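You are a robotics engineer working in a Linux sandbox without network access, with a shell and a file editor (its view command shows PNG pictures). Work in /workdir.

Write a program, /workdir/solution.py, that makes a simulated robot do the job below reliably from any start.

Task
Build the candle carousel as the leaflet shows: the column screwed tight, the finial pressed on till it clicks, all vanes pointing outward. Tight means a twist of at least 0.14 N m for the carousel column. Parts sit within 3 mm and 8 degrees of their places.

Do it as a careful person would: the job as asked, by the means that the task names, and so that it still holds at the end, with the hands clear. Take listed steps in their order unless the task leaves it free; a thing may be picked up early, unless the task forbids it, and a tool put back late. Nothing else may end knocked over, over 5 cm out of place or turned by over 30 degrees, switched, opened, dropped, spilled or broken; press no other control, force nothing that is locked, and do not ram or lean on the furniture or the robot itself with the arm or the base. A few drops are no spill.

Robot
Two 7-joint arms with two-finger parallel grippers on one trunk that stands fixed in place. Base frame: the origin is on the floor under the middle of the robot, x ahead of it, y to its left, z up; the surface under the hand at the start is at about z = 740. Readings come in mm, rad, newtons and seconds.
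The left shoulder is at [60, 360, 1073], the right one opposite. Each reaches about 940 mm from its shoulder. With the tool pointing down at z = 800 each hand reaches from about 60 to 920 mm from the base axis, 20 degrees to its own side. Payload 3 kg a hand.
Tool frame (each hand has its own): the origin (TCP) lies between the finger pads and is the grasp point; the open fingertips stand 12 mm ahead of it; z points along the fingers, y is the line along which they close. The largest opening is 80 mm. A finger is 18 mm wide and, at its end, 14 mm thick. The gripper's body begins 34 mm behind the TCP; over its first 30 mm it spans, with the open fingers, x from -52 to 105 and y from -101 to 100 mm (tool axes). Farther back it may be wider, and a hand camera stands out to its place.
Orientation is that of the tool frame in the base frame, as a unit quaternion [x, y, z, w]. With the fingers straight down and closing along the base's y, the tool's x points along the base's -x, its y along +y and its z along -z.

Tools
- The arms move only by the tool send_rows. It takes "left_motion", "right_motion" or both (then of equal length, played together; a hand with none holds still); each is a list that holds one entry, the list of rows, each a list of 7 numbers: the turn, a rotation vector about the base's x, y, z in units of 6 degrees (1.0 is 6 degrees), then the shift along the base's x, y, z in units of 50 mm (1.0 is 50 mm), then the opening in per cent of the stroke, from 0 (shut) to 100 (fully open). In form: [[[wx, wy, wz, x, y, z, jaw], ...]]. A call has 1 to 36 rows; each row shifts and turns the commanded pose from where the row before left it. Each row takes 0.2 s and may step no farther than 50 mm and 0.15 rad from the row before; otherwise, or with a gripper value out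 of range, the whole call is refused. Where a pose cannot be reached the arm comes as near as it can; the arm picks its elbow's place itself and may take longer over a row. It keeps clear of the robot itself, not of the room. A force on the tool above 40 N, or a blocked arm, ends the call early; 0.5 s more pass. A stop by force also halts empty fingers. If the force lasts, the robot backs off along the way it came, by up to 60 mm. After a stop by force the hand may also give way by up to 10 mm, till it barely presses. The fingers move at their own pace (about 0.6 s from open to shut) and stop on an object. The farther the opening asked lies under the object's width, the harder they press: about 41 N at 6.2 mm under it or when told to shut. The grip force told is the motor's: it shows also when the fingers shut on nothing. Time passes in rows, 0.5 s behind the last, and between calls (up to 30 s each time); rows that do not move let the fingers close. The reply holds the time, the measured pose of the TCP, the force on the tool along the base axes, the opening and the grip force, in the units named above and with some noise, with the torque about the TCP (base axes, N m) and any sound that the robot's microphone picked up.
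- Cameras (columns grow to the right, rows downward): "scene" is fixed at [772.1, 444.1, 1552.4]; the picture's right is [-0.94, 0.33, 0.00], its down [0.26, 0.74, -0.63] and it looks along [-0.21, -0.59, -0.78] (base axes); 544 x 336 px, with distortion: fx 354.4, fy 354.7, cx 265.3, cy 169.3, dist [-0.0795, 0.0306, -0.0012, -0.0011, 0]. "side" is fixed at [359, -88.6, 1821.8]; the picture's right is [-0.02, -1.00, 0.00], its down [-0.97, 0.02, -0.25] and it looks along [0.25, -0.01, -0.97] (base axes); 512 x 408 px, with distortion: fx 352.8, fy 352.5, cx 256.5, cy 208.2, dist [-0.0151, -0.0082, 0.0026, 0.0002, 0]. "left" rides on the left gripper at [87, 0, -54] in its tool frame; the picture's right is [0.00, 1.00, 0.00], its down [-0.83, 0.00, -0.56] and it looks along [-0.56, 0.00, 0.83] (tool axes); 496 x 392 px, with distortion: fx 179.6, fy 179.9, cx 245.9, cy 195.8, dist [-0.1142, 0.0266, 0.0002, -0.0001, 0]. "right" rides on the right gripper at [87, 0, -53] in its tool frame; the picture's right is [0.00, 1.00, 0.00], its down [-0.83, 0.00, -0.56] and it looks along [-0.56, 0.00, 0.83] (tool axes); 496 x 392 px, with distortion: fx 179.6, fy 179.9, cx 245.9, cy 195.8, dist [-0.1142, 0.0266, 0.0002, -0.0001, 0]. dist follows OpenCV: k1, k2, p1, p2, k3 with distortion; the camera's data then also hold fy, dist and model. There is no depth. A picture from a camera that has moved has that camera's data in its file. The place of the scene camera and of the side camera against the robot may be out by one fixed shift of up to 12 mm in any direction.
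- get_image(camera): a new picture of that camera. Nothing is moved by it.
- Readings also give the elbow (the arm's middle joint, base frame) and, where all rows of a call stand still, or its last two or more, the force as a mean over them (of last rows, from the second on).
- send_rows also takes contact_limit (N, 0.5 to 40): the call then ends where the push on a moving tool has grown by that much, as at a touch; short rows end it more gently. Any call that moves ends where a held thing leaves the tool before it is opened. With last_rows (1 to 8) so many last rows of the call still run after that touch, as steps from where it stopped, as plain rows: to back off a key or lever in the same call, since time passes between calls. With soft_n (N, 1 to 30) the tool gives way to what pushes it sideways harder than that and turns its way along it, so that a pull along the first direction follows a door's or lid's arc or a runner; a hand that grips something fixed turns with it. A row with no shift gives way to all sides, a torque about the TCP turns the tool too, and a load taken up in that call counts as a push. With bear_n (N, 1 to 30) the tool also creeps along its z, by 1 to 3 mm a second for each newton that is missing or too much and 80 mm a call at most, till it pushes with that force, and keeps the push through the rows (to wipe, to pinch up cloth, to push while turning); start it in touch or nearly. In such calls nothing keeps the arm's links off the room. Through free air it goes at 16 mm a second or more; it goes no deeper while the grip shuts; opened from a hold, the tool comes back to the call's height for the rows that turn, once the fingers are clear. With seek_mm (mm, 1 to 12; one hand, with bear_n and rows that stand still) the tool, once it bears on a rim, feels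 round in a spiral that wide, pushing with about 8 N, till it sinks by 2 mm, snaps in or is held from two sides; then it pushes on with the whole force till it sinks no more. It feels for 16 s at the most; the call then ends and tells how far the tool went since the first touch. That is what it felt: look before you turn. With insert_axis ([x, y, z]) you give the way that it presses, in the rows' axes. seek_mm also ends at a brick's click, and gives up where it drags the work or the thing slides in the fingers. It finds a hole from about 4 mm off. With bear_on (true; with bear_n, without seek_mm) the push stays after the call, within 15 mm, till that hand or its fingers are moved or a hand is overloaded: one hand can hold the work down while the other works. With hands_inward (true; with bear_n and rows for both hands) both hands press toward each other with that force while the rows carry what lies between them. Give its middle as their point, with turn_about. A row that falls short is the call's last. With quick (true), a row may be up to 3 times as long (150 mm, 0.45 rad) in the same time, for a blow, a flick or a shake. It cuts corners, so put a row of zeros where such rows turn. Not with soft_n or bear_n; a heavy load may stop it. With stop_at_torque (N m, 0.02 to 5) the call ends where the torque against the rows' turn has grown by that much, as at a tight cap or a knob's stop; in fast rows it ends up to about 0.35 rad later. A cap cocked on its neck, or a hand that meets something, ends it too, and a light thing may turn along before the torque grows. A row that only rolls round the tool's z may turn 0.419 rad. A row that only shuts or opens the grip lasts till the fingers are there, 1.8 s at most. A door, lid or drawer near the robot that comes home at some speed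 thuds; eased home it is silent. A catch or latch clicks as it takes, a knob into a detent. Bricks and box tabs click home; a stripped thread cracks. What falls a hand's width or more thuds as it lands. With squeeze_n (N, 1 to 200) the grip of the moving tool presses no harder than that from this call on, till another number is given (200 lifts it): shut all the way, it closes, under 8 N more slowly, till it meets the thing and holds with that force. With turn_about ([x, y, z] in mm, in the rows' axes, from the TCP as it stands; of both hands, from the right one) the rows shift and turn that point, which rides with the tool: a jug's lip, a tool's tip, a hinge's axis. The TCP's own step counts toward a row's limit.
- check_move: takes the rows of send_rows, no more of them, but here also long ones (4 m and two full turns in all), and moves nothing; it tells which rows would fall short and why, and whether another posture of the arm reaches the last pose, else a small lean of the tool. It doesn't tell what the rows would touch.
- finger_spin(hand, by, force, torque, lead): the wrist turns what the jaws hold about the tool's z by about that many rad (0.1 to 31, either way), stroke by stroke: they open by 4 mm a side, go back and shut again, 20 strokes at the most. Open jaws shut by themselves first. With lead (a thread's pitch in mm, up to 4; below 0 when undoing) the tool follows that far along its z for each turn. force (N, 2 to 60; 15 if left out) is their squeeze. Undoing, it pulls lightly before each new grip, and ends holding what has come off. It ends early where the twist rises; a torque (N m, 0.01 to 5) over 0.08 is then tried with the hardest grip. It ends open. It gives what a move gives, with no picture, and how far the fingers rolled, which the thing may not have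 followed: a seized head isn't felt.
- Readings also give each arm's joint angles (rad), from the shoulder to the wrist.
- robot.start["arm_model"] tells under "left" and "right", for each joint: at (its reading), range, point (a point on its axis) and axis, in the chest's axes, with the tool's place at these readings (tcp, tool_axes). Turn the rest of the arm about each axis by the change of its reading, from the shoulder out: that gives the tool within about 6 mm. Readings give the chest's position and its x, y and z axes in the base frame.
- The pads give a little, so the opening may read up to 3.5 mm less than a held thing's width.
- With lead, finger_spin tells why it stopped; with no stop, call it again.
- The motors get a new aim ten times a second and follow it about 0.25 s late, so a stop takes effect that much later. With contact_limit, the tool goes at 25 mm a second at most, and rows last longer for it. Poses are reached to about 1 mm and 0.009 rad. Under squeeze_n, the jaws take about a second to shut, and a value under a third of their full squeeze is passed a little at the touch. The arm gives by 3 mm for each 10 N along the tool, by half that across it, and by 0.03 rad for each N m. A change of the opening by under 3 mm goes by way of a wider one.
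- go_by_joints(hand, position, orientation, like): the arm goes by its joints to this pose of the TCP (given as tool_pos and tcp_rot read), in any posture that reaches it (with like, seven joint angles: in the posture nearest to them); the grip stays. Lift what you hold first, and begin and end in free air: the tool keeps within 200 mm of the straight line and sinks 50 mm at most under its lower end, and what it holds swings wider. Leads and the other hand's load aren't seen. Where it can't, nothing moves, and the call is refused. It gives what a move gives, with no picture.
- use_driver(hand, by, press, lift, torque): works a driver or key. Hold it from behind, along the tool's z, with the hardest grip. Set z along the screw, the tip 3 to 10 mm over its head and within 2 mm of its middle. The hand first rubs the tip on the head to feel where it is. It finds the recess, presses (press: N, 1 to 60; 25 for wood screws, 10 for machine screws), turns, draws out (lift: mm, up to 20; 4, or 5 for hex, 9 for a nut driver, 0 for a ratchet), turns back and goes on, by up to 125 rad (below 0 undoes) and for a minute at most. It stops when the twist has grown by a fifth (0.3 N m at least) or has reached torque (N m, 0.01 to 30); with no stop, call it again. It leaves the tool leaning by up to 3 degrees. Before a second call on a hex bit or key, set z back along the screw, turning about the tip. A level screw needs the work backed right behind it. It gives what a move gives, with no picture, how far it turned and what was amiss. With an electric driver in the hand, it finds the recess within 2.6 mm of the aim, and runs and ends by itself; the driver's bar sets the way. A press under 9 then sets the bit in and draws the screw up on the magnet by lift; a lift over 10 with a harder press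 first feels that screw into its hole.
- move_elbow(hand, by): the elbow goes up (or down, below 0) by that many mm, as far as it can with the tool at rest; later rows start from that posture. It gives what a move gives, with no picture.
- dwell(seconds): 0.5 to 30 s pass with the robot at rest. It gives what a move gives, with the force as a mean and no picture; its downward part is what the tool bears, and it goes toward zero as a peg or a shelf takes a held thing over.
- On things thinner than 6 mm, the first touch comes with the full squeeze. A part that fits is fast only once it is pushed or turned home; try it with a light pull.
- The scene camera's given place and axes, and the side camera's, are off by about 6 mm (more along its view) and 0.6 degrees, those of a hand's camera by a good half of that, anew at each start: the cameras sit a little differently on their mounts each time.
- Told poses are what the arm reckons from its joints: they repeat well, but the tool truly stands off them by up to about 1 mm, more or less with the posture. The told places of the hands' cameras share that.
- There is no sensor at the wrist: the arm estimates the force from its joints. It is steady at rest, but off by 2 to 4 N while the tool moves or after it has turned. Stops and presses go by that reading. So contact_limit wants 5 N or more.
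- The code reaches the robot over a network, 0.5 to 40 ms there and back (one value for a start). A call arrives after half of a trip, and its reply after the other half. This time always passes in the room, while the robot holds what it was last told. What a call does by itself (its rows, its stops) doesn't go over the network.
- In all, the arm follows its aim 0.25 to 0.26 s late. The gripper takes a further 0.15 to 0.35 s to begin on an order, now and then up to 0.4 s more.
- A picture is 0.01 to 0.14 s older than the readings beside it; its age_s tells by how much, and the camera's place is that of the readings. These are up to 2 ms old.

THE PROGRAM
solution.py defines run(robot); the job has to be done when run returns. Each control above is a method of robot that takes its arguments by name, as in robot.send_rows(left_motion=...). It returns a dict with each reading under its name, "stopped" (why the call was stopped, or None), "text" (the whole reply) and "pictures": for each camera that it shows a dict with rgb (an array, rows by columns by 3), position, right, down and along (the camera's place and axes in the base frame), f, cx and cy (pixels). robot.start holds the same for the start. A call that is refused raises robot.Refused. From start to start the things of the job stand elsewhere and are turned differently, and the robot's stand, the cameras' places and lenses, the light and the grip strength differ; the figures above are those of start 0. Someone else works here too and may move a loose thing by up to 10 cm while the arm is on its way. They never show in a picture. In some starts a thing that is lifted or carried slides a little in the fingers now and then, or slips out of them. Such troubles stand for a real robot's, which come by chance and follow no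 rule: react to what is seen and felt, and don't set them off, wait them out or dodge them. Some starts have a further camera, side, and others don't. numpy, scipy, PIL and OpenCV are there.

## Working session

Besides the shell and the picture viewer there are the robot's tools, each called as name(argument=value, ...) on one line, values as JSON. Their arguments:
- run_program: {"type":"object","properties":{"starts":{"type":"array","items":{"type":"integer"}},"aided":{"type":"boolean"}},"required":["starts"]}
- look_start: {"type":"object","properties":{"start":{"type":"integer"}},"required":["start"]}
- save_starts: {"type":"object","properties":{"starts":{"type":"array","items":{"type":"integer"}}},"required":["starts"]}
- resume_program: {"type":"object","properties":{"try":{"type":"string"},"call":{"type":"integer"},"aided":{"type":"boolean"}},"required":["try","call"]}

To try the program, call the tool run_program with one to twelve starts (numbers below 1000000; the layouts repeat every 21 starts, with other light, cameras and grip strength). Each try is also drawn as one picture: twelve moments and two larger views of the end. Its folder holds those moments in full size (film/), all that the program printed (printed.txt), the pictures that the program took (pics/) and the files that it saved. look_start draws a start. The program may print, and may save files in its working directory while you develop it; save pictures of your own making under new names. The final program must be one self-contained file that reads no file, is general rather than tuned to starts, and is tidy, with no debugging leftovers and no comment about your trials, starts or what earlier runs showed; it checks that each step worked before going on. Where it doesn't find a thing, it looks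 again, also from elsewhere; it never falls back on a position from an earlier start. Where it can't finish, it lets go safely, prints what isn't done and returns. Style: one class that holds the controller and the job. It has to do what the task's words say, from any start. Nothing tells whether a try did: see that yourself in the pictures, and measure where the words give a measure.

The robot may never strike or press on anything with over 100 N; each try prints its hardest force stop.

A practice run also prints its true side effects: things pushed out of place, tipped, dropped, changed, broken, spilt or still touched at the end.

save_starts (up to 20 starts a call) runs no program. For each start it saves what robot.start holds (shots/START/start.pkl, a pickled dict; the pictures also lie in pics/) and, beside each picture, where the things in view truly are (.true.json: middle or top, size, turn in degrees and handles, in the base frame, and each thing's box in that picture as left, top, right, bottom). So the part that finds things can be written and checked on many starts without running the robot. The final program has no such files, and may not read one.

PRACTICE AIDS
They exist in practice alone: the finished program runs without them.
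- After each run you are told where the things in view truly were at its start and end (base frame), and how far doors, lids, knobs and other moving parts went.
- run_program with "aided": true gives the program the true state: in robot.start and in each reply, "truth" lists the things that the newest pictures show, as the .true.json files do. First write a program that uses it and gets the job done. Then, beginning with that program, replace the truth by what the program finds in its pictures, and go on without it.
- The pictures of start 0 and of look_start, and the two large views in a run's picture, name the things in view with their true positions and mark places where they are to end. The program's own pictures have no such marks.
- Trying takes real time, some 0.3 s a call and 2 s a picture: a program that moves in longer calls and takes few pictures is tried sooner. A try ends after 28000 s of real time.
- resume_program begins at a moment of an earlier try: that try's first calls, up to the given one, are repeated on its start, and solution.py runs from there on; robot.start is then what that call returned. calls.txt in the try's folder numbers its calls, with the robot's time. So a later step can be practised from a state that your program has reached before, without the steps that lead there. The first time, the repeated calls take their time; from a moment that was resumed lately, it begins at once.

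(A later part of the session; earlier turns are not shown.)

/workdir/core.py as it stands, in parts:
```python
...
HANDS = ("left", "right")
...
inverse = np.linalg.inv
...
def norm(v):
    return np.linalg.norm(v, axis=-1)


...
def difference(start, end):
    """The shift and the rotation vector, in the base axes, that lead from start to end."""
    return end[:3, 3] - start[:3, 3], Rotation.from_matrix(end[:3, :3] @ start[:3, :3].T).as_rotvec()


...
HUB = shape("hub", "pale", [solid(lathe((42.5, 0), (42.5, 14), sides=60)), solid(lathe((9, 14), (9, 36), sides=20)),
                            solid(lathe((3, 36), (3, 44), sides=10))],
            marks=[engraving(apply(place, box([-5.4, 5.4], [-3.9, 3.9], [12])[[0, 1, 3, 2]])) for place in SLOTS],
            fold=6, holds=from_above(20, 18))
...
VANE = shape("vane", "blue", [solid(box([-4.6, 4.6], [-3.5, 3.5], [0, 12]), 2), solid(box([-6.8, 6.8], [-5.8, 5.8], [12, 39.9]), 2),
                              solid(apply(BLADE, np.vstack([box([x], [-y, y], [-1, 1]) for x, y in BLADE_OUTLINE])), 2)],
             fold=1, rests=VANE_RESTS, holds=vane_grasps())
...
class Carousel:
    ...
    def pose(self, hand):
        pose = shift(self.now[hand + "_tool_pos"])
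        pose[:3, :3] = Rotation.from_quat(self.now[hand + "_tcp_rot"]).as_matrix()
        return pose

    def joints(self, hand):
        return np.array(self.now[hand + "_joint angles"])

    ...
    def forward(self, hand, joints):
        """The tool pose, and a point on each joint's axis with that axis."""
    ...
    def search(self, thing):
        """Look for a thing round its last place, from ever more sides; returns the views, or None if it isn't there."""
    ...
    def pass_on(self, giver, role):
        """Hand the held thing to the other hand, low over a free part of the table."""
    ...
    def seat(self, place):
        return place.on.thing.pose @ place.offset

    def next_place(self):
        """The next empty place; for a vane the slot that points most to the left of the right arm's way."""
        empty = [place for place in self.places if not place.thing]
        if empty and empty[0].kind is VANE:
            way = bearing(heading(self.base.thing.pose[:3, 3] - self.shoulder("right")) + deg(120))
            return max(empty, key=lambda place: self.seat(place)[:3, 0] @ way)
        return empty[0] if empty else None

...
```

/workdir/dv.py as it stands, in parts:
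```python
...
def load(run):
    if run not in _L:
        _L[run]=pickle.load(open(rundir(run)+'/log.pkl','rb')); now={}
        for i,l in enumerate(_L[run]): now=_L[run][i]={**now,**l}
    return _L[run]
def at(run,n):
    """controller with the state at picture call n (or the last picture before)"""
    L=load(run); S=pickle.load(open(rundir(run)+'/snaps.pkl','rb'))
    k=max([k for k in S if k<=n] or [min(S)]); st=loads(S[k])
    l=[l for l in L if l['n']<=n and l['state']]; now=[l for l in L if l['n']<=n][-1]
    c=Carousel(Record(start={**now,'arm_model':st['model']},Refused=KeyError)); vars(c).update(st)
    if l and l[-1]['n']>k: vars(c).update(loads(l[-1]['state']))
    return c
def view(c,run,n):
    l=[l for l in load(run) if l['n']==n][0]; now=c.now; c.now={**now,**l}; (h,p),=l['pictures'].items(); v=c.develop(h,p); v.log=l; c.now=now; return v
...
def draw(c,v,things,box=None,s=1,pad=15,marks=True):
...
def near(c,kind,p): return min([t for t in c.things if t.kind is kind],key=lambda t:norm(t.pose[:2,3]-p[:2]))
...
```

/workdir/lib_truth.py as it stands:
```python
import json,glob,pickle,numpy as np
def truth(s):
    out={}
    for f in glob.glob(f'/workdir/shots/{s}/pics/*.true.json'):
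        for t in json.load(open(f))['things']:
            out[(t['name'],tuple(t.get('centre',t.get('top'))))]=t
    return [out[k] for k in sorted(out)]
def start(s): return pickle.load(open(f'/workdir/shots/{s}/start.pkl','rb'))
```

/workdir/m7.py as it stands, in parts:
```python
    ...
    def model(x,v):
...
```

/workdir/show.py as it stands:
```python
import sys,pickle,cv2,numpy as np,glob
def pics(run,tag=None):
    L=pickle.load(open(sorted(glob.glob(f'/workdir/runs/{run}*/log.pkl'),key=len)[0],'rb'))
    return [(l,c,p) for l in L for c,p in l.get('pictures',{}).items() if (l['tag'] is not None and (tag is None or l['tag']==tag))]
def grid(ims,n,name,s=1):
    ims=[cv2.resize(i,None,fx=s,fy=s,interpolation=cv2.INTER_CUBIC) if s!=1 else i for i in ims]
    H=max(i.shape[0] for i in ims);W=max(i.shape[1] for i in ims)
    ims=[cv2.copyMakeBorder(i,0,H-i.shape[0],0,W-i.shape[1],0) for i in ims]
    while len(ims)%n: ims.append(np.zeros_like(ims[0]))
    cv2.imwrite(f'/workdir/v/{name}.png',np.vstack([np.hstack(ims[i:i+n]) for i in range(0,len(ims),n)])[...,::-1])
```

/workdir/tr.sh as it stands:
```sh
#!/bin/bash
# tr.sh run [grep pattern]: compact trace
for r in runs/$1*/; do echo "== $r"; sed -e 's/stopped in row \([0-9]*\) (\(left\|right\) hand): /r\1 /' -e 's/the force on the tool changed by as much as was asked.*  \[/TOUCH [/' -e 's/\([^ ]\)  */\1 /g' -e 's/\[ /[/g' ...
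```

View /workdir/v/a.png

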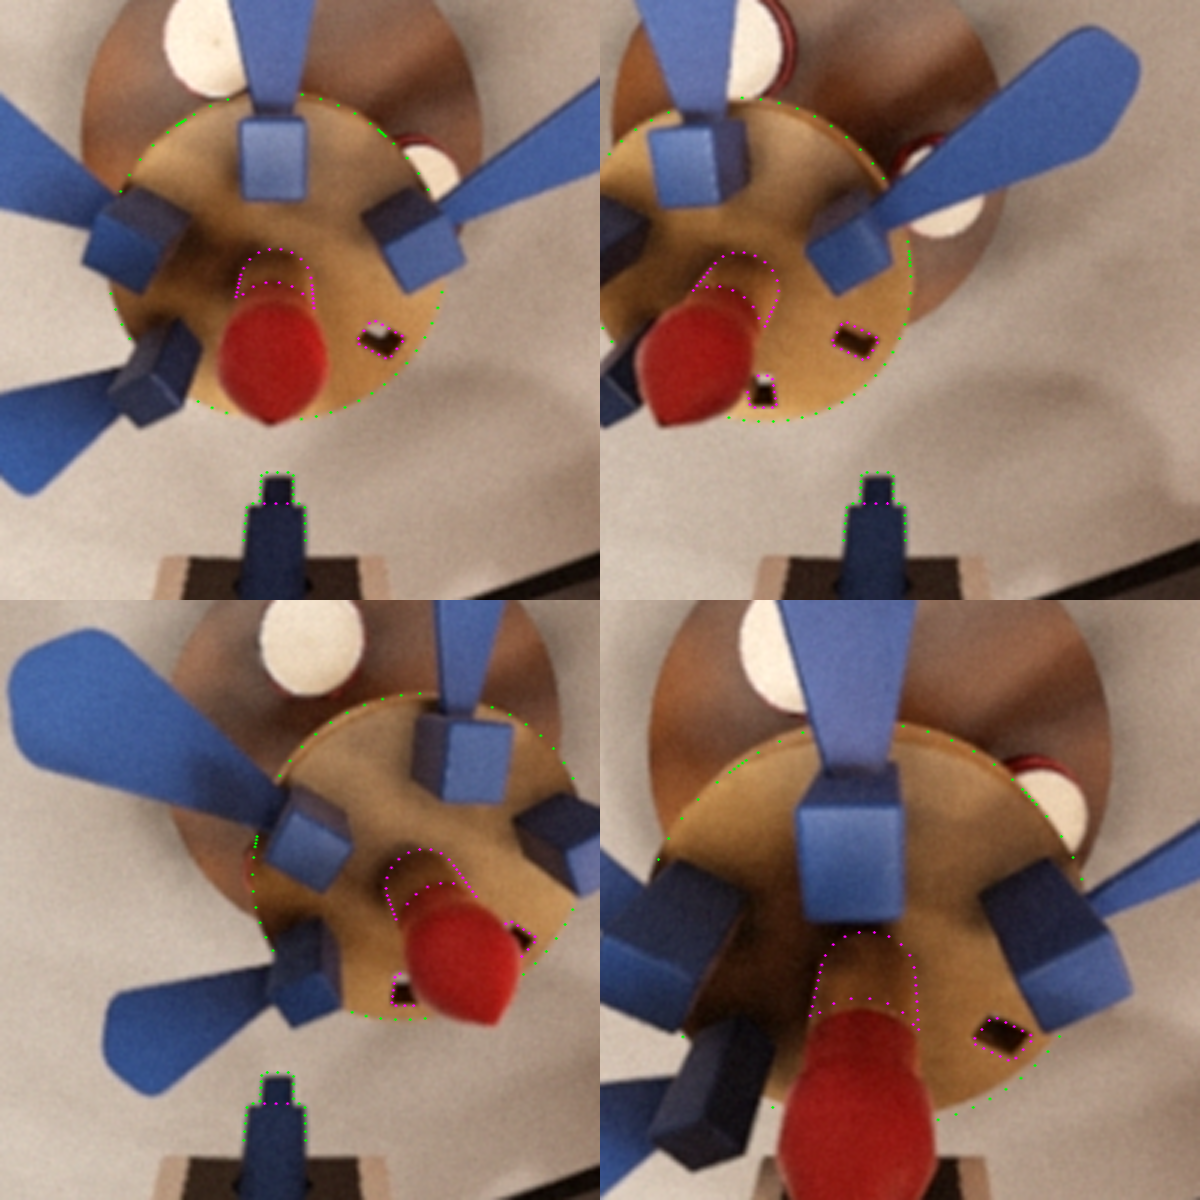

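```bash
cd /workdir && cat > a.py <<'E'
from dv import *
r='020_start3'
L=load(r)
c=at(r,718); hub=[t for t in c.things if t.kind is HUB][0]; t=c.held['right']; pl=c.next_place(); seat=c.seat(pl)
for l in L:
    if 700<=l['n']<=767:
        c.now=l; p=inverse(seat)@c.pose('right')@inverse(t.hold)
        T={x['name']:x for x in l['truth']}
        a=l['args']; m=a.get('right_motion')
        print(l['n'],l['control'][:4],p[:3,3].round(1),np.degrees(difference(np.eye(4),p)[1]).round(1),l['right_ft_force'],'S' if l['stopped'] else '', (T['vane hub']['centre'],T['vane hub']['yaw'],T['vane hub'].get('tilt')) if l['pictures'] else (np.sum(m[0],0)[3:6]*50).round(1) if m else '')
print(c.joints('right'))
E
python3 a.py
```

```text
700 send [ 221.9 -153.5  -92.1] [-24.7 -38.7 -55. ] [1.0, 0.2, -2.0]  
701 send [ 221.8 -153.5  -92.1] [-24.7 -38.7 -55. ] [-0.6, -0.7, 0.0]  
702 go_b [ 222.  -153.5  -92. ] [-24.7 -38.7 -54.9] [0.2, -0.8, -0.1]  
703 go_b [ 226.4 -152.8   88.7] [-24.8 -38.3 -54.8] [1.8, -0.7, -2.3]  
704 go_b [ 1.7  0.7 50.3] [ 0.1  0.3 -0.1] [-0.6, -1.4, -1.8]  
705 get_ [ 1.7  0.7 50.3] [ 0.1  0.3 -0.1] [-0.6, -1.4, -1.8]  ([593.0, -151.0, 903.0], 29.0, 1)
706 send [ 1.1 34.5 50.6] [-0.1  0.2 -0.1] [0.5, 1.4, -1.2]  [-17.9 -30.1  -0. ]
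707 get_ [ 1.1 34.5 50.6] [-0.1  0.2 -0.1] [0.5, 1.4, -1.2]  ([593.0, -151.0, 903.0], 29.0, 1)
708 send [  1.8 -35.8  50.3] [ 0.   0.1 -0.1] [-0.3, -2.5, 0.8]  [35.8 60.2  0.1]
709 get_ [  1.8 -35.8  50.3] [ 0.   0.1 -0.1] [-0.3, -2.5, 0.8]  ([593.0, -151.0, 903.0], 29.0, 1)
710 get_ [  1.8 -35.8  50.3] [ 0.   0.1 -0.1] [-0.3, -2.5, 0.8]  ([593.0, -151.0, 903.0], 29.0, 1)
711 send [ 0.3 -0.7 49.4] [-0.1  0.1 -0.1] [-0.9, -1.8, 0.8]  [-16.5 -30.9  -0.4]
712 send [ 0.1 -0.6 26.2] [-0.1  0.2 -0.1] [-0.5, 2.0, 0.1]  [ -0.6   0.3 -24. ]
713 send [-0.5 -0.9 16.5] [-0.1  0.2 -0.1] [2.1, 1.4, -0.7]  [ -0.2   0.1 -10. ]
714 send [ 0.7  0.9 15.2] [ 0.2 -0.3 -0.1] [2.0, 1.7, -1.3]  [-0.5 -0.4 -0.4]
715 send [-0.  -0.9 16.3] [-0.1  0.2 -0.1] [0.3, 1.0, -1.1]  [0.6 0.3 0.5]
716 send [-1.   1.3 16.1] [-0.1  0.2 -0.1] [0.8, -0.5, -2.1]  [-0.2 -0.5 -0.2]
717 send [-1.2  1.2 10.4] [-0.1  0.2 -0.1] [0.4, -1.3, 3.7] S [ -0.5   0.3 -20.5]
718 get_ [-1.2  1.2 10.4] [-0.1  0.2 -0.1] [0.4, -1.3, 3.7]  ([592.0, -151.0, 903.0], 29.0, 2)
719 send [ 0.1  0.1 17.3] [-0.  -0.   0.3] [0.3, -0.1, 2.1]  [0.  0.  6.6]
720 get_ [ 0.1  0.1 17.3] [-0.  -0.   0.3] [0.3, -0.1, 2.1]  ([592.0, -151.0, 903.0], 29.0, 0)
721 send [-0.5 -1.1 16. ] [-0.  -0.1  0.3] [-0.4, 2.0, 1.1]  [ 1.2  0.8 -1. ]
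722 send [-0.8 -0.4 16.1] [-0.2 -0.   0.3] [0.0, 1.1, 1.4]  [ 0.2 -1.  -0. ]
723 send [-2.3  0.2 16.3] [-0.2 -0.  -0.2] [0.6, 2.2, 2.1]  [ 0.3 -0.4 -0.1]
724 send [-1.   0.  15.2] [0.4 0.1 0.3] [0.9, 2.3, 2.2]  [-0.4  0.5 -0.2]
725 send [-1.5 -0.2 10.6] [0.3 0.1 0.1] [0.1, -0.8, 1.5] S [ -0.5   0.3 -20.5]
726 get_ [-1.5 -0.2 10.6] [0.3 0.1 0.1] [0.1, -0.8, 1.5]  ([592.0, -151.0, 903.0], 29.0, 2)
727 send [-0.7 -0.  16.6] [0.3 0.1 0.1] [0.2, -0.1, -2.4]  [0.  0.  6.4]
728 get_ [-0.7 -0.  16.6] [0.3 0.1 0.1] [0.2, -0.1, -2.4]  ([592.0, -151.0, 903.0], 29.0, 0)
729 send [ 2.   0.3 15.1] [-0.1  0.1 -0.3] [1.1, -3.5, -1.1]  [-2.6  1.1 -1. ]
730 send [ 2.3  0.3 16.2] [ 0.1 -0.6  0.1] [0.2, -2.8, -1.9]  [ 0.5 -0.   0.6]
731 send [ 1.1 -0.2 16.4] [-0.2 -0.   0.1] [0.2, -0.5, -0.3]  [ 0.3 -0.  -0.2]
732 send [ 1.8  0.5 15.4] [0.3 0.1 0.1] [-0.5, -0.5, -0.3]  [-0.3  0.1 -0.3]
733 send [ 1.8 -0.   9.7] [0.3 0.1 0.1] [-0.5, -0.6, 1.9] S [ -0.5   0.3 -20.5]
734 get_ [ 1.8 -0.   9.7] [0.3 0.1 0.1] [-0.5, -0.6, 1.9]  ([592.0, -151.0, 903.0], 29.0, 2)
735 send [ 2.   0.4 17.1] [0.3 0.1 0.1] [0.5, -0.3, -2.3]  [0.  0.  7.3]
736 get_ [ 2.   0.4 17.1] [0.3 0.1 0.1] [0.5, -0.3, -2.3]  ([592.0, -151.0, 903.0], 30.0, 1)
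737 send [-0.5  1.3 15.6] [-0.3 -0.1 -0.3] [0.0, -0.3, -0.6]  [ 1.1 -2.3 -1.1]
738 send [-0.5  1.5 15.6] [0.3 0.1 0.1] [0.6, -0.6, -0.5]  [-0.2  0.4  0.3]
739 send [ 0.3  0.8 15.7] [ 0.1  0.2 -0.1] [0.4, -0.3, 0.4]  [-0.2  0.2  0.3]
740 send [ 0.1  1.8 16.8] [-0.3 -0.1 -0.1] [-0.5, 1.7, 0.9]  [ 0.  -0.5  0.2]
741 send [ 0.   0.9 10.2] [-0.3 -0.1 -0.1] [-2.4, -4.4, 0.0] S [ -0.5   0.3 -20.5]
742 get_ [ 0.   0.9 10.2] [-0.3 -0.1 -0.1] [-2.4, -4.4, 0.0]  ([592.0, -151.0, 903.0], 29.0, 2)
743 send [ 0.2  1.3 16.9] [-0.3 -0.1 -0.1] [-1.9, -2.0, -2.1]  [0.  0.  6.8]
744 get_ [ 0.2  1.3 16.9] [-0.3 -0.1 -0.1] [-1.9, -2.0, -2.1]  ([592.0, -151.0, 903.0], 29.0, 0)
745 send [ 0.1 -0.4 15.6] [ 0.2  0.  -0.1] [0.5, -3.1, -1.4]  [ 1.3  1.9 -1. ]
746 send [-0.  -0.5 15.7] [ 0.   0.1 -0.1] [-0.3, -2.9, -1.8]  [0.3 0.4 0.3]
747 send [ 0.4 -1.6 16.6] [-0.3 -0.1  0. ] [0.2, -4.2, 0.1]  [0.3 0.4 0.2]
748 send [-0.1 -1.4 16. ] [0.2 0.  0. ] [0.3, -3.3, -0.2]  [ 0.1 -0.3 -0.4]
749 send [-0.2 -2.1 10.2] [0.1 0.2 0. ] [0.3, 1.6, 1.4] S [ -0.5   0.3 -20.5]
750 get_ [-0.2 -2.1 10.2] [0.1 0.2 0. ] [0.3, 1.6, 1.4]  ([592.0, -150.0, 903.0], 29.0, 2)
751 send [-0.1 -1.  16.5] [0.1 0.2 0. ] [0.4, -0.2, -2.8]  [0.  0.  6.8]
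752 get_ [-0.1 -1.  16.5] [0.1 0.2 0. ] [0.4, -0.2, -2.8]  ([592.0, -151.0, 903.0], 29.0, 1)
753 send [-3.1  0.8 15.4] [-0.3 -0.1  0. ] [-0.5, 0.6, 0.3]  [ 1.5 -3.5 -1. ]
754 send [-2.8  0.2 16.2] [0.1 0.2 0. ] [0.4, 0.6, -1.0]  [0.3 0.7 0.5]
755 send [-2.8 -0.3 10.8] [0.1 0.2 0. ] [-0.4, -0.7, 1.4] S [ -0.5   0.3 -20.5]
756 get_ [-2.8 -0.3 10.8] [0.1 0.2 0. ] [-0.4, -0.7, 1.4]  ([592.0, -151.0, 903.0], 29.0, 2)
757 send [-2.7  0.8 16.8] [0.1 0.2 0. ] [-1.9, 0.6, -1.3]  [0.  0.  6.2]
758 get_ [-2.7  0.8 16.8] [0.1 0.2 0. ] [-1.9, 0.6, -1.3]  ([592.0, -151.0, 903.0], 30.0, 1)
759 send [ 2.7  0.8 15.3] [-0.3 -0.1  0. ] [-1.4, -0.1, -2.6]  [-5.   2.5 -0.9]
760 send [ 2.8  0.5 15.8] [ 0.  -0.3 -0.1] [0.7, -0.4, -1.0]  [0.1 0.7 0.4]
761 send [ 3.2 -0.5 15.9] [ 0.  -0.3 -0.1] [-1.0, -1.1, -1.3]  [-0.1  0.4  0.1]
762 send [ 3.7  0.7 15.2] [-0.1  0.2 -0.1] [0.0, -0.1, -1.4]  [-0.2 -0.3 -0. ]
763 send [3.4 0.3 9.7] [-0.1  0.2 -0.1] [-0.5, -0.3, 0.0] S [ -0.5   0.3 -20.5]
764 get_ [3.4 0.3 9.7] [-0.1  0.2 -0.1] [-0.5, -0.3, 0.0]  ([592.0, -150.0, 903.0], 29.0, 2)
765 send [ 3.4  0.5 15.6] [-0.1  0.2 -0.1] [-1.1, -0.1, -1.4]  [0.  0.  7.3]
766 get_ [ 3.4  0.5 15.6] [-0.1  0.2 -0.1] [-1.1, -0.1, -1.4]  ([592.0, -151.0, 903.0], 29.0, 0)
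767 send [-0.4 -0.2 49.7] [-0.1  0.2 -0.1] [-0.3, -0.6, -1.2]  [ 4.2 -2.  32.9]
[ 0.35  0.15  0.06  2.15  0.02  0.86 -2.21]
```

```bash
cd /workdir && cat > a.py <<'E'
from dv import *
r='020_start14'
L=load(r)
for l in L:
    if 624<=l['n']<=631:
        a=l['args']; m=a.get('right_motion')
        print(l['n'],l['control'][:4],l['right_tool_pos'],l['right_tcp_rot'],l['right_ft_force'],l['right_opening'],l['right_joint angles'],l['right_elbow'],l['stopped'],(len(m[0]),(np.sum(m[0],0)[:6]*[6,6,6,50,50,50]).round(1)) if m else '')
c=at(r,627); v=view(c,r,627); t=near(c,VANE,np.array([425,-571]))
print(t.pose, [x for x in v.log['truth'] if norm(np.array(x.get('centre',[0,0,0]))[:2]-[425,-571])<100])
c2=at(r,634); v2=view(c2,r,634)
grid([draw(c,v,[t],s=1),draw(c2,v2,[t],s=1)],2,'a')
E
python3 a.py; cat runs/020_start14/printed.txt
```

```text
624 go_b [469.6, -118.3, 989.0] [0.754, -0.657, -0.003, -0.002] [2.2, -2.0, -3.0] 54.4 [0.55, -0.105, -0.017, 2.423, 0.007, 0.822, -1.18] [103.0, -336.1, 1396.1] None 
625 go_b [398.8, -554.8, 988.7] [0.274, 0.962, 0.002, 0.0] [4.6, -5.2, 0.2] 54.4 [-0.548, -0.36, 0.026, 2.683, 0.017, 0.819, 0.019] [32.0, -340.0, 1398.0] None 
626 go_b [399.5, -554.8, 808.7] [0.273, 0.962, -0.002, 0.0] [3.7, -3.9, 1.6] 54.4 [-0.536, 0.171, 0.012, 2.74, -0.021, 0.232, 0.049] [177.1, -428.0, 1369.8] None 
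627 get_ [399.5, -554.8, 808.7] [0.273, 0.962, -0.002, 0.0] [3.7, -3.9, 1.6] 54.4 [-0.536, 0.171, 0.012, 2.74, -0.021, 0.232, 0.049] [177.1, -428.0, 1369.8] None 
628 send [398.6, -556.0, 797.8] [0.272, 0.962, 0.001, 0.004] [4.2, -3.3, 0.7] 54.4 [-0.55, 0.209, 0.023, 2.737, -0.003, 0.19, 0.028] [186.0, -435.0, 1365.1] None (1, array([  0.1,  -0.5,   0.1,  -0.2,  -1.1, -10.4]))
629 send [398.8, -556.3, 752.9] [0.273, 0.962, 0.001, 0.003] [0.0, -1.3, -0.5] 54.4 [-0.539, 0.377, 0.01, 2.695, -0.009, 0.065, 0.031] [226.0, -458.1, 1337.1] stopped in row 10 (right hand): the force on the tool passed its limit at 40 N (the readings are from after the stop); the commanded pose is now the measured one (10, array([ -0. ,   0. ,  -0. ,   0.4,   0.1, -45. ]))
630 send [398.7, -556.5, 753.0] [0.273, 0.962, 0.001, 0.003] [0.9, -2.1, -0.3] 64.3 [-0.538, 0.377, 0.009, 2.695, -0.007, 0.066, 0.031] [226.0, -458.1, 1337.1] None (3, array([0., 0., 0., 0., 0., 0.]))
631 send [398.1, -556.2, 807.6] [0.273, 0.962, 0.001, 0.004] [0.4, -1.7, -0.9] 64.3 [-0.543, 0.173, 0.016, 2.744, 0.0, 0.218, 0.024] [176.8, -429.1, 1370.0] None (3, array([ 0. ,  0. ,  0. , -0.3, -0. , 55. ]))
[[   0.85    0.1     0.52  388.6 ]
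 [  -0.52   -0.06    0.85 -572.01]
 [   0.12   -0.99   -0.    746.83]
 [   0.      0.      0.      1.  ]] [{'name': 'blue vane', 'centre': [424.0, -571.0, 751.0], 'size': [75.0, 27.0, 40.0], 'yaw': -32.0, 'tilt': 90, 'foot_top_z': [732.0, 769.0]}]
Setback: the right hand was stopped: stopped in row 10 (right hand): the force on the tool passed its limit at 40 N (the readings are from after the stop); the commanded pose is now the measured one.
Setback: the right hand has no clear way.
Setback: the right hand has no clear way.
Setback: the right hand has no clear way.
Setback: the right hand has no clear way.
Setback: the vane can't be gripped as its place needs.
```

View /workdir/v/a.png

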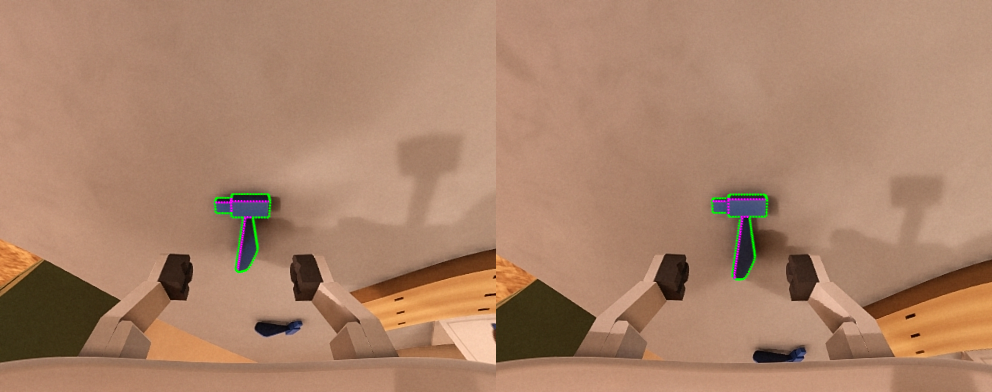

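```bash
cd /workdir && cat > a.py <<'E'
from dv import *
def trial(r,n,f):
    L=load(r); c=at(r,n)
    c.aim={h:c.pose(h) for h in HANDS}
    return c
r='020_start3'
L=load(r)
c=trial(r,883,None)
print('pos',c.pose('right')[:3,3],c.joints('right'),c.pose('left')[:3,3],c.joints('left'))
t=near(c,VANE,np.array([407,58])); 
g=min(VANE.grasps,key=lambda g:norm((inverse(g.pose)@inverse(t.pose)@at(r,881).pose('right')-np.eye(4)).ravel()*([30]*3+[1])*4 if 0 else (inverse(g.pose)@inverse(t.pose)@at(r,881).pose('right')-np.eye(4))*[50,50,50,1]).sum())
t.grasp=g;t.hold=g.pose;c.held['right']=t;t.pose=c.pose('right')@inverse(t.hold)
def mv(control,hand,reached,**a):
    print(control,np.array(a['position']),np.array(a['like'])); 
    js=np.linspace(c.joints(hand),a['like'],6); print([c.forward(hand,j)[0][:3,3].round() for j in js]); print('elbow',[c.forward(hand,j)[1][3].round() for j in js]); raise SystemExit
c.move=lambda control,hand,reached,/,**a: mv(control,hand,reached,**{k:v for k,v in a.items() if k!='hand'})
print(c.model['right']['range'])
try: c.pass_on('right','blade')
except SystemExit: pass
for l in L:
    if 440<l['n']<900 and l['control']=='go_by_joints' and l['args']['hand']=='right' and l['args']['position'][1]>0: print(l['n'],np.array(l['args']['position']),np.array(l['args']['like']),np.array(l['right_joint angles'])-l['args']['like'], l['left_tool_pos'])
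E
python3 a.py
```

```text
pos [393.5  86.3 777.5] [ 1.3   0.58 -0.34  2.15  0.41  0.47  1.8 ] [ 400.2  500.  1080.1] [-0.38 -0.57 -0.01  2.6  -0.01  1.11 -0.39]
[[-2.86234, 2.86234], [-1.72788, 1.72788], [-2.86234, 2.86234], [0.10472, 3.03687], [-2.86234, 2.86234], [-0.57596, 3.12414], [-3.64774, 2.07694]]
go_by_joints [452.    89.29 821.46] [ 0.68  0.51  0.15  2.13  1.66  0.41 -2.33]
[array([395.,  87., 778.]), array([401.,  89., 780.]), array([411.,  90., 786.]), array([423.,  92., 795.]), array([437.,  91., 807.]), array([452.,  89., 822.])]
elbow [array([ 150., -136., 1294.]), array([ 169., -148., 1296.]), array([ 186., -161., 1299.]), array([ 202., -175., 1302.]), array([ 215., -191., 1306.]), array([ 226., -208., 1310.])]
457 [483.17 115.09 868.47] [ 0.83  0.52  0.01  1.88 -0.01  0.73  0.33] [-0.  0.  0. -0. -0.  0. -0.] [400.1, 500.2, 1079.8]
458 [483.17 115.09 808.47] [ 0.84  0.64  0.01  1.87 -0.01  0.63  0.33] [-0.    0.    0.01 -0.   -0.01  0.01  0.  ] [400.2, 500.0, 1079.8]
465 [452.    89.23 821.73] [ 0.68  0.51  0.16  2.13  1.66  0.4  -2.32] [-0.02  0.    0.02 -0.    0.01 -0.02 -0.01] [400.2, 500.0, 1079.8]
483 [450.89  46.11 864.65] [ 0.64  0.34  0.11  2.28  1.67  0.52 -2.36] [-0.05  0.    0.05 -0.   -0.01 -0.01  0.  ] [449.9, 134.1, 855.1]
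496 [ 449.56   85.81 1006.11] [ 0.65  0.08  0.17  2.27  1.28  0.5  -1.85] [ 0.01  0.   -0.02 -0.    0.    0.   -0.  ] [400.0, 499.5, 1079.7]
528 [452.    88.97 921.43] [ 0.69  0.27  0.14  2.23  1.38  0.44 -1.99] [-0.02  0.    0.02 -0.   -0.01 -0.01  0.  ] [400.1, 499.7, 1079.8]
529 [452.    88.97 821.43] [ 0.68  0.51  0.16  2.13  1.65  0.4  -2.32] [-0.02  0.    0.01  0.   -0.01 -0.    0.  ] [400.2, 499.9, 1079.8]
547 [449.97  45.87 864.48] [ 0.64  0.34  0.11  2.28  1.67  0.51 -2.36] [-0.04  0.    0.04 -0.   -0.01 -0.01  0.  ] [450.1, 134.7, 854.8]
560 [ 449.51   84.34 1004.81] [ 0.66  0.08  0.16  2.28  1.27  0.5  -1.83] [ 0.02 -0.   -0.02 -0.   -0.    0.    0.  ] [399.8, 499.7, 1079.9]
608 [ 452.     88.86 1008.11] [ 0.69  0.09  0.13  2.26  1.13  0.51 -1.7 ] [-0.16  0.    0.16  0.   -0.01 -0.01  0.  ] [399.9, 499.9, 1079.8]
609 [452.    88.86 821.21] [ 0.68  0.51  0.16  2.13  1.66  0.4  -2.32] [-0.02  0.    0.02  0.   -0.   -0.01 -0.  ] [400.0, 499.9, 1079.9]
627 [450.33  46.58 864.04] [ 0.64  0.34  0.11  2.28  1.67  0.51 -2.36] [-0.05  0.    0.05 -0.   -0.02 -0.02  0.01] [449.8, 135.2, 855.2]
640 [ 449.72   86.38 1003.79] [ 0.66  0.09  0.16  2.27  1.26  0.49 -1.83] [ 0.02  0.   -0.02 -0.   -0.01  0.    0.01] [400.3, 500.1, 1080.3]
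671 [ 452.     89.2  1008.18] [ 0.69  0.09  0.13  2.25  1.13  0.51 -1.7 ] [-0.05 -0.    0.05  0.   -0.   -0.01  0.  ] [400.1, 500.1, 1080.5]
672 [452.    89.2  821.61] [ 0.68  0.51  0.16  2.13  1.66  0.4  -2.32] [-0.01  0.    0.02 -0.    0.   -0.   -0.01] [400.0, 500.1, 1080.6]
690 [450.26  46.29 863.93] [ 0.64  0.34  0.11  2.28  1.67  0.52 -2.37] [-0.04  0.    0.04 -0.    0.   -0.01 -0.01] [450.2, 135.2, 854.5]
703 [ 449.66   85.35 1004.71] [ 0.65  0.08  0.16  2.28  1.3   0.5  -1.87] [ 0.01  0.   -0.02 -0.   -0.01  0.    0.  ] [400.2, 499.7, 1079.7]
769 [406.62  34.06 864.32] [ 0.84  0.28  0.    2.31  0.06  0.56 -1.81] [ 0.04  0.   -0.04 -0.    0.02  0.01 -0.02] [400.1, 500.2, 1079.6]
770 [406.62  34.06 804.32] [ 0.84  0.42  0.01  2.3   0.06  0.43 -1.82] [-0. -0.  0.  0. -0. -0.  0.] [400.0, 500.1, 1079.7]
774 [408.22  33.82 883.45] [ 0.85  0.23 -0.    2.31 -0.01  0.6  -1.77] [-0.02 -0.    0.02 -0.   -0.01 -0.    0.  ] [400.3, 499.9, 1079.6]
776 [363.36  21.8  883.45] [ 0.9   0.15  0.    2.44 -0.    0.56 -0.15] [ 0.04 -0.   -0.03  0.    0.01 -0.01 -0.  ] [400.3, 500.0, 1079.6]
779 [386.53  16.   808.47] [ 0.87  0.36 -0.01  2.39  0.01  0.39 -1.73] [-0.05  0.    0.04  0.   -0.04  0.    0.03] [400.4, 500.0, 1079.6]
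786 [452.    89.08 821.58] [ 0.68  0.51  0.16  2.13  1.66  0.4  -2.32] [-0.04  0.    0.04  0.   -0.02 -0.01 -0.  ] [400.3, 500.0, 1079.6]
804 [450.46  45.55 863.82] [ 0.64  0.34  0.11  2.28  1.67  0.52 -2.37] [-0.02  0.    0.02 -0.   -0.   -0.01  0.  ] [450.3, 134.5, 854.4]
817 [ 449.69   84.55 1005.19] [ 0.64  0.08  0.17  2.28  1.24  0.5  -1.81] [ 0.02 -0.   -0.02  0.    0.01 -0.    0.  ] [400.1, 500.0, 1079.9]
867 [ 366.21   75.5  1037.48] [ 0.83 -0.06  0.04  2.28  0.49  0.83  1.64] [-0.08  0.    0.08 -0.    0.    0.01 -0.  ] [400.2, 500.1, 1080.1]
868 [366.21  75.5  807.48] [0.74 0.43 0.21 2.31 0.81 0.36 1.24] [-0.01 -0.    0.01  0.   -0.   -0.    0.  ] [400.2, 500.2, 1080.1]
872 [349.81  67.47 883.48] [ 0.98  0.21 -0.    2.34  0.01  0.59  1.49] [-0.02 -0.    0.01  0.   -0.   -0.    0.  ] [400.1, 500.0, 1080.1]
874 [362.37  20.61 883.48] [ 0.9   0.14  0.    2.44 -0.    0.56 -0.15] [-0.01 -0.    0.01  0.   -0.   -0.    0.  ] [400.3, 500.0, 1080.1]
877 [394.39  85.79 808.46] [ 1.35  0.52 -0.4   2.17  0.39  0.52  1.8 ] [-0.04 -0.01  0.03  0.   -0.04 -0.01  0.03] [400.1, 499.9, 1080.2]
885 [353.32 135.46 780.59] [ 1.05  0.58 -0.01  2.1   0.02  0.47  1.55] [ 0.    0.   -0.   -0.    0.    0.    0.01] [400.0, 500.0, 1080.2]
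889 [353.21 135.77 867.5 ] [ 1.05  0.38 -0.02  2.13  0.01  0.63  1.55] [-0. -0.  0. -0. -0. -0.  0.] [400.2, 499.9, 1080.1]
899 [354.99 135.64 868.41] [ 1.05  0.38 -0.02  2.12  0.01  0.63  1.55] [-0.02 -0.    0.01  0.   -0.01 -0.    0.  ] [399.9, 500.0, 1079.9]
```

```bash
cd /workdir && ./tr.sh 020_start9 . 150 | awk '$1>=447 && $1<=475' | cut -c1-130; echo; for r in 018_start0 018_start8 019_start3 019_start9 020_start3 020_start9 020_start10 020_start14; do echo $r; ./tr.sh $r 'hold |slipped|left the tool' 200 | python3 -c "
import sys,re
last=None
for l in sys.stdin:
    m=re.search(r'^ *(\d+).*hold (\w+) ([\d.]+) op ([\d.]+) off \[(.*?)\] \[(.*?)\] err \[(.*?)\]',l)
    if not m:
        if 'slip' in l or 'left the' in l: print(l[:120].rstrip())
        continue
    off=[float(x) for x in m[5].split()]; e=[float(x) for x in m[7].split()]; rot=[float(x) for x in m[6].split()]
    if max(map(abs,off))>2.2 or max(map(abs,e))>2.2 or max(map(abs,rot))>4: print('  ',m[1],m[2],m[3],'op',m[4],'off',off,rot,'err',e)
"; done
```

```text
 447 538 -> vane[381 -42 751] 2 0.88 err [-0.2 -0.1 -0.3] tilt 90/90
 447 538 take right vane[381 -42 751] ('ends', 0, 1, 0, 0)1.1
 450 541 locate vane 1 0.87/0.87 moved [-0. 0.1 -0.2] err [-0.3 -0.1 -0.5] tilt 90/90
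 453 544 locate vane 2 0.86/0.83 moved [-0.4 0. -0.3] err [-0.6 -0. -0.8] tilt 90/90
 455 548 pass_on right blade
 457 551 hold right 0.82 op 39.1 off [0.1 0. 0.2] [0.1 0.2 0. ] err [0.3 0.9 0.7] tilt 90/89
 457 551 take left vane[492 134 840] ('blade', 0.0, -1, 0, 0)1.2
 464 557 locate vane 3 0.76/0.72 moved [-1.3 -0.4 1.1] err [-0.9 -0.6 3.5] tilt 89/89
 467 561 MISSED vane 4 0.54/0.12 moved [0. 0. 0.] err [-0.5 -0.6 5.7] tilt 89/89
 467 561 SETBACK the vane isn't where it was
 467 561 recover
 470 564 put_down right
 475 574 mount vane
 475 574 search vane[490 130 754]

018_start0
   32 right 0.66 op 42.2 off [0.3, -0.0, -3.1] [-0.0, 0.0, -0.0] err [-0.1, -0.6, 0.7]
  77 106 ! go_by_joints stopped (left hand): the held thing left the tool; the commanded pose is now the measured [556.6
  77 106 SETBACK the holder slipped out
   121 right 0.19 op 42.2 off [0.7, -0.1, -0.1] [0.0, -0.6, 0.0] err [0.7, 0.5, 4.8]
018_start8
019_start3
   199 right 0.59 op 11.2 off [-3.1, 0.0, -8.3] [-0.0, 8.9, 0.1] err [-1.0, 4.9, -2.6]
   217 left 0.94 op 1.5 off [3.3, -0.1, -3.7] [-0.2, -0.0, 0.1] err [3.0, -1.6, -5.0]
   242 right 0.73 op 11.2 off [0.8, -0.0, -0.2] [0.1, 1.3, -0.1] err [-1.4, 2.7, -1.9]
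   250 right 0.24 op 11.2 off [0.8, -0.0, -0.2] [0.1, 1.3, -0.1] err [-1.7, 2.3, -1.7]
   276 right 0.81 op 39.1 off [4.9, 0.2, -2.3] [0.6, -0.4, 0.4] err [-0.8, 5.3, 1.0]
   294 left 0.89 op 1.5 off [4.5, -0.2, -1.8] [-0.4, -2.3, -0.0] err [2.9, -1.1, -3.5]
   319 right 0.72 op 11.2 off [2.3, -0.1, -1.5] [0.1, 1.2, -0.2] err [-1.6, 3.0, -2.2]
   326 right 0.23 op 11.2 off [2.3, -0.1, -1.5] [0.1, 1.2, -0.2] err [-1.9, 2.6, -1.7]
019_start9
   280 right 0.82 op 39.1 off [2.8, 0.1, -1.5] [0.1, -0.5, 0.3] err [0.6, 4.5, 0.2]
   296 left 0.93 op 1.6 off [3.3, 0.1, -3.8] [-0.3, -1.0, 0.0] err [3.0, -2.5, -4.1]
020_start3
   96 right 0.64 op 41.9 off [0.4, -0.0, -5.9] [-0.0, 0.0, 0.0] err [0.2, 0.1, -0.9]
   610 right 0.81 op 39.0 off [1.4, 0.0, -2.4] [0.1, -3.6, -0.0] err [-0.3, 1.2, 0.3]
020_start9
   782 right 0.01 op 11.2 off [-0.0, -0.1, 1.1] [0.0, 0.2, -0.1] err [-0.2, 0.7, 3.2]
020_start10
   505 left 0.88 op 1.5 off [2.1, 0.0, -3.5] [-0.1, 0.2, 0.0] err [0.4, -0.3, -1.6]
   570 left 0.87 op 1.5 off [1.3, 0.0, -2.3] [-0.1, 0.4, 0.1] err [0.2, -0.6, -1.6]
   778 left 0.88 op 1.5 off [0.5, 0.0, -3.2] [-0.1, 0.0, 0.0] err [0.6, -0.5, -2.6]
020_start14
   743 left 0.93 op 1.6 off [2.9, -0.0, -4.2] [-0.1, -0.1, -0.0] err [1.3, -0.8, -2.9]
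```

```bash
cd /workdir && for s in 3 10; do ./tr.sh 020_start$s . 400 | head -22 | cut -c1-330; python3 -c "
from lib_truth import truth
print([(t['centre'],t.get('tilt'),t['yaw']) for t in truth($s) if 'vane' in t['name'] and 'blue' in t['name'] or 'rack' in t['name']])"; done; ./tr.sh 020_start3 'take right vane.* 7[0-9][0-9]\]' 100
```

```text
== runs/020_start3/
   0 0 survey
  16 20 locate base 3 0.90/0.90 moved [0.2 -0. 0.2] err [-0.4 -0.1 0.5] tilt 0/0
  16 20 leaflet[886 -157 873] 0.46 vane[600 38 751] 0.85 vane[837 -420 751] 0.90 vane[595 -527 751] 0.85 vane[430 -487 751] 0.85 vane[676 -350 751] 0.50 vane[669 -301 765] 0.35T
  16 20 make_room
  16 20 set_aside vane[600 38 751]
  17 48 take left vane[600 38 751] ('ends', 0, 1, 0, 0)0.2
  20 53 locate vane 1 0.90/0.90 moved [0.8 0.4 -0.1] err [0.5 0.1 -0.4] tilt 90/90
  23 56 locate vane 2 0.88/0.86 moved [0.1 0.1 -0. ] err [0.6 0.2 -0.4] tilt 90/90
  25 59 put_down left
  30 67 search vane[676 -350 751]
  35 78 -> vane[836 -419 751] 2 0.84 err [-1. 0.4 -0.3] tilt 90/90
  35 78 mount holder
  36 83 take left holder[697 26 746] ('top', 0.0, 1, 0, 0)0.6
  39 88 MISSED holder 1 0.00/0.00 moved [0. 0. 0.] err [-13.3 -59.2 0.5] tilt 0/0
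  39 88 SETBACK the holder isn't where it was
  39 88 recover
  41 90 mount holder
  41 90 search holder[697 26 746]
  46 100 -> holder[717 120 746] 2 0.97 err [-0.3 -0.5 0.5] tilt 0/0
  47 104 take left holder[717 120 746] ('top', 0.0, 1, 0, 0)0.6
  50 109 locate holder 1 0.92/0.92 moved [0.8 0. -0. ] err [0.6 -0.5 0.5] tilt 0/0
[([430.0, -487.0, 751.0], 90, 1.0), ([594.0, -527.0, 751.0], 90, 35.0), ([600.0, 38.0, 751.0], 90, 16.0), ([646.0, -327.0, 765.0], 2, -91.0), ([696.0, -328.0, 765.0], 2, -91.0), ([837.0, -419.0, 751.0], 90, 90.0)]
== runs/020_start10/
   0 0 survey
  17 22 locate base 3 0.88/0.90 moved [0. -0. 0.] err [0.3 -0.7 0.1] tilt 0/0
  17 22 leaflet[887 -206 873] 0.46 vane[591 -390 751] 0.84 vane[832 -525 751] 0.87 vane[712 -218 751] 0.88 vane[410 -548 751] 0.76 vane[383 -446 751] 0.80 vane[591 -390 751] 0.84
  17 22 make_room
  17 22 set_aside vane[591 -390 751]
  17 22 take right vane[591 -390 751] ('tenon', 2, -1, 0, 0)3.0
  20 43 locate vane 1 0.79/0.79 moved [0.5 0.8 -0. ] err [0.7 0.2 -0.4] tilt 90/90
  23 46 locate vane 2 0.73/0.68 moved [0. -0.2 -0. ] err [0.7 0. -0.4] tilt 90/90
  25 50 put_down right
  31 60 set_aside vane[712 -218 751]
  31 60 take right vane[712 -218 751] ('neck', 2, 1, 0, 0)3.4
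  34 68 locate vane 1 0.85/0.85 moved [-0.2 0.4 0. ] err [-0.5 0.2 -0.3] tilt 90/90
  37 72 locate vane 2 0.80/0.58 moved [0.1 0.1 -0.1] err [-0.3 0.3 -0.4] tilt 90/90
  39 75 put_down right
  44 84 set_aside vane[591 -390 751]
  44 84 take right vane[591 -390 751] ('tenon', 2, 1, 0, 0)3.2
  47 93 MISSED vane 1 0.01/0.01 moved [0. 0. 0.] err [208.3 55.4 -0.3] tilt 90/90
  47 93 SETBACK the vane isn't where it was
  47 93 recover
  49 96 mount holder
  49 96 take right holder[463 -70 746] ('top', 0.0, 1, 0, 0)0.4
[([383.0, -445.0, 751.0], 90, 147.0), ([410.0, -548.0, 751.0], 90, 63.0), ([591.0, -389.0, 751.0], 90, 77.0), ([656.0, -626.0, 751.0], 90, -125.0), ([712.0, -218.0, 751.0], 90, 96.0), ([833.0, -525.0, 751.0], 90, -1.0)]
== runs/020_start3/
 423 510 take right vane[696 -328 765] ('top', 0.0, 1, 0, 0)1.6
 455 554 take right vane[509 130 751] ('ends', 0, 1, 0, 0)1.3
 517 629 take right vane[836 -419 751] ('ends', 0, 1, 0, 0)1.4
 580 714 take right vane[837 -420 751] ('ends', 0, 1, 0, 0)1.5
 598 747 take right vane[430 -487 751] ('ends', 0, 1, 0, 0)2.0
 659 828 take right vane[595 -527 751] ('ends', 0, 1, 0, 0)1.2
 777 954 take right vane[361 32 751] ('ends', 0, 1, 0, 0)1.4
 855 1048 take right vane[646 -326 765] ('top', 0.0, 1, 20, 0)2.6
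 875 1083 take right vane[407 58 751] ('ends', 0, 1, 0, 0)2.2
 896 1125 take right vane[381 120 751] ('ends', 0, 1, 0, 0)1.3
```

```bash
cd /workdir && for s in 3 9 10 14; do ./tr.sh 020_start$s 'rolled|confirm right column|confirm left column' 120 | awk '{printf "%s ", $0; print ""}' | sed -e 's/rolled//' | awk 'NR==1{print;next}{print}' | tail -14 | cut -c1-110; done
```

```text
 315 397  0.3 z 874.7 -0.1 F 13.0 tz -0.03 [(758.0, -92.0), (835.0, -46.0)] 
 317 398  0.3 z 874.9 +0.2 F 12.5 tz -0.01 [(758.0, -92.0), (835.0, -63.0)] 
 326 408  0.3 z 876.0 -0.1 F 10.8 tz -0.05 [(758.0, -92.0), (835.0, -80.0)] 
 328 409  0.3 z 876.0 +0.0 F 11.1 tz -0.08 [(758.0, -92.0), (835.0, -98.0)] 
 330 410  0.3 z 875.9 -0.1 F 11.6 tz -0.20 [(758.0, -92.0), (835.0, -115.0)] 
 332 412  0.3 z 874.8 -1.1 F 9.8 tz 0.15 [(758.0, -92.0), (835.0, -119.0)] 
 334 413  0.3 z 874.1 -0.7 F 9.0 tz -0.37 [(758.0, -92.0), (835.0, -126.0)] 
 336 415  0.3 z 873.8 -0.3 F 10.7 tz -0.08 [(758.0, -92.0), (835.0, -126.0)] 
 338 416  0.3 z 873.6 -0.2 F 9.5 tz -0.10 [(758.0, -92.0), (835.0, -126.0)] 
 340 418  0.3 z 873.6 +0.0 F 10.4 tz 0.01 [(758.0, -92.0), (835.0, -126.0)] 
 342 419  0.3 z 873.6 +0.0 F 10.2 tz -0.28 [(758.0, -93.0), (835.0, -126.0)] 
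 344 420  0.3 z 873.4 -0.2 F 10.6 tz -0.12 [(758.0, -94.0), (835.0, -128.0)] 
 346 422  0.3 z 872.4 -1.0 F 9.9 tz -0.16 [(758.0, -97.0), (835.0, -130.0)] 
 350 426 confirm left column 
 337 411  0.3 z 875.0 +0.1 F 12.1 tz -0.25 [(758.0, -89.0), (835.0, 138.0)] 
 339 412  0.3 z 874.9 -0.1 F 12.7 tz -0.24 [(758.0, -89.0), (835.0, 121.0)] 
 341 413  0.3 z 874.8 -0.1 F 13.2 tz -0.42 [(758.0, -89.0), (835.0, 104.0)] 
 343 415  0.3 z 874.7 -0.1 F 12.6 tz -0.60 [(758.0, -89.0), (835.0, 86.0)] 
 345 416  0.3 z 874.6 -0.1 F 15.6 tz -0.53 [(758.0, -89.0), (835.0, 69.0)] 
 347 417  0.3 z 874.6 +0.0 F 16.1 tz -0.73 [(758.0, -89.0), (835.0, 52.0)] 
 356 427  0.3 z 876.3 -0.2 F 13.8 tz 0.25 [(758.0, -89.0), (835.0, 35.0)] 
 358 428  0.3 z 876.2 -0.1 F 12.4 tz 0.10 [(758.0, -89.0), (835.0, 18.0)] 
 360 429  0.3 z 876.1 -0.1 F 15.9 tz 0.16 [(758.0, -89.0), (835.0, 1.0)] 
 362 430  0.3 z 876.0 -0.1 F 14.1 tz 0.17 [(758.0, -89.0), (835.0, -16.0)] 
 364 432  0.3 z 875.1 -0.9 F 11.5 tz 0.02 [(758.0, -89.0), (835.0, -25.0)] 
 366 433  0.3 z 874.4 -0.7 F 12.7 tz -0.58 [(758.0, -89.0), (835.0, -34.0)] 
 368 434  0.3 z 873.7 -0.7 F 11.4 tz -0.24 [(758.0, -89.0), (835.0, -34.0)] 
 372 438 confirm right column 
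 304 375  0.3 z 875.1 +0.0 F 9.1 tz -0.15 [(758.0, -88.0), (835.0, -117.0)] 
 306 376  0.3 z 875.0 -0.1 F 9.7 tz -0.20 [(758.0, -88.0), (835.0, -134.0)] 
 308 377  0.3 z 875.2 +0.2 F 10.4 tz -0.27 [(758.0, -88.0), (835.0, -151.0)] 
 310 379  0.3 z 875.2 +0.0 F 12.4 tz -0.24 [(758.0, -88.0), (835.0, -169.0)] 
 319 388  0.3 z 876.2 -0.4 F 9.1 tz -0.02 [(758.0, -88.0), (835.0, 176.0)] 
 321 390  0.3 z 876.1 -0.1 F 8.6 tz 0.06 [(758.0, -88.0), (835.0, 159.0)] 
 323 391  0.3 z 875.9 -0.2 F 7.5 tz 0.06 [(758.0, -88.0), (835.0, 142.0)] 
 325 392  0.3 z 875.8 -0.1 F 9.6 tz -0.10 [(758.0, -88.0), (835.0, 125.0)] 
 327 394  0.3 z 875.7 -0.1 F 9.3 tz -0.07 [(758.0, -88.0), (835.0, 109.0)] 
 329 395  0.3 z 875.4 -0.3 F 8.8 tz -0.28 [(758.0, -88.0), (835.0, 93.0)] 
 331 396  0.3 z 874.8 -0.6 F 7.9 tz -0.43 [(758.0, -88.0), (835.0, 83.0)] 
 333 397  0.3 z 873.9 -0.9 F 8.0 tz -0.36 [(758.0, -88.0), (835.0, 83.0)] 
 335 399  0.3 z 873.4 -0.5 F 8.1 tz -0.48 [(758.0, -92.0), (835.0, 79.0)] 
 339 402 confirm left column 
 321 382  0.3 z 875.7 -0.3 F 12.5 tz -0.13 [(758.0, -9.0), (835.0, 75.0)] 
 323 383  0.3 z 875.6 -0.1 F 13.9 tz -0.21 [(758.0, -9.0), (835.0, 57.0)] 
 325 384  0.3 z 875.3 -0.3 F 11.5 tz 0.03 [(758.0, -9.0), (835.0, 41.0)] 
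 327 386  0.3 z 874.8 -0.5 F 11.2 tz -0.25 [(758.0, -9.0), (835.0, 28.0)] 
 329 387  0.3 z 874.4 -0.4 F 11.3 tz -0.14 [(758.0, -9.0), (835.0, 22.0)] 
 331 388  0.3 z 874.3 -0.1 F 10.2 tz -0.08 [(758.0, -9.0), (835.0, 18.0)] 
 333 389  0.3 z 874.3 +0.0 F 9.2 tz 0.03 [(758.0, -9.0), (835.0, 18.0)] 
 335 391  0.3 z 874.0 -0.3 F 11.2 tz 0.22 [(758.0, -9.0), (835.0, 18.0)] 
 337 392  0.3 z 874.0 +0.0 F 9.3 tz -0.02 [(758.0, -9.0), (835.0, 18.0)] 
 339 393  0.3 z 874.0 +0.0 F 12.9 tz 0.32 [(758.0, -9.0), (835.0, 18.0)] 
 341 395  0.3 z 874.0 +0.0 F 12.0 tz 0.35 [(758.0, -9.0), (835.0, 18.0)] 
 343 396  0.3 z 874.0 +0.0 F 12.6 tz 0.81 [(758.0, -9.0), (835.0, 18.0)] 
 355 408  0.3 z 874.5 -2.5 F 8.5 tz -0.12 [(758.0, -9.0), (835.0, 18.0)] 
 359 412 confirm right column 
```

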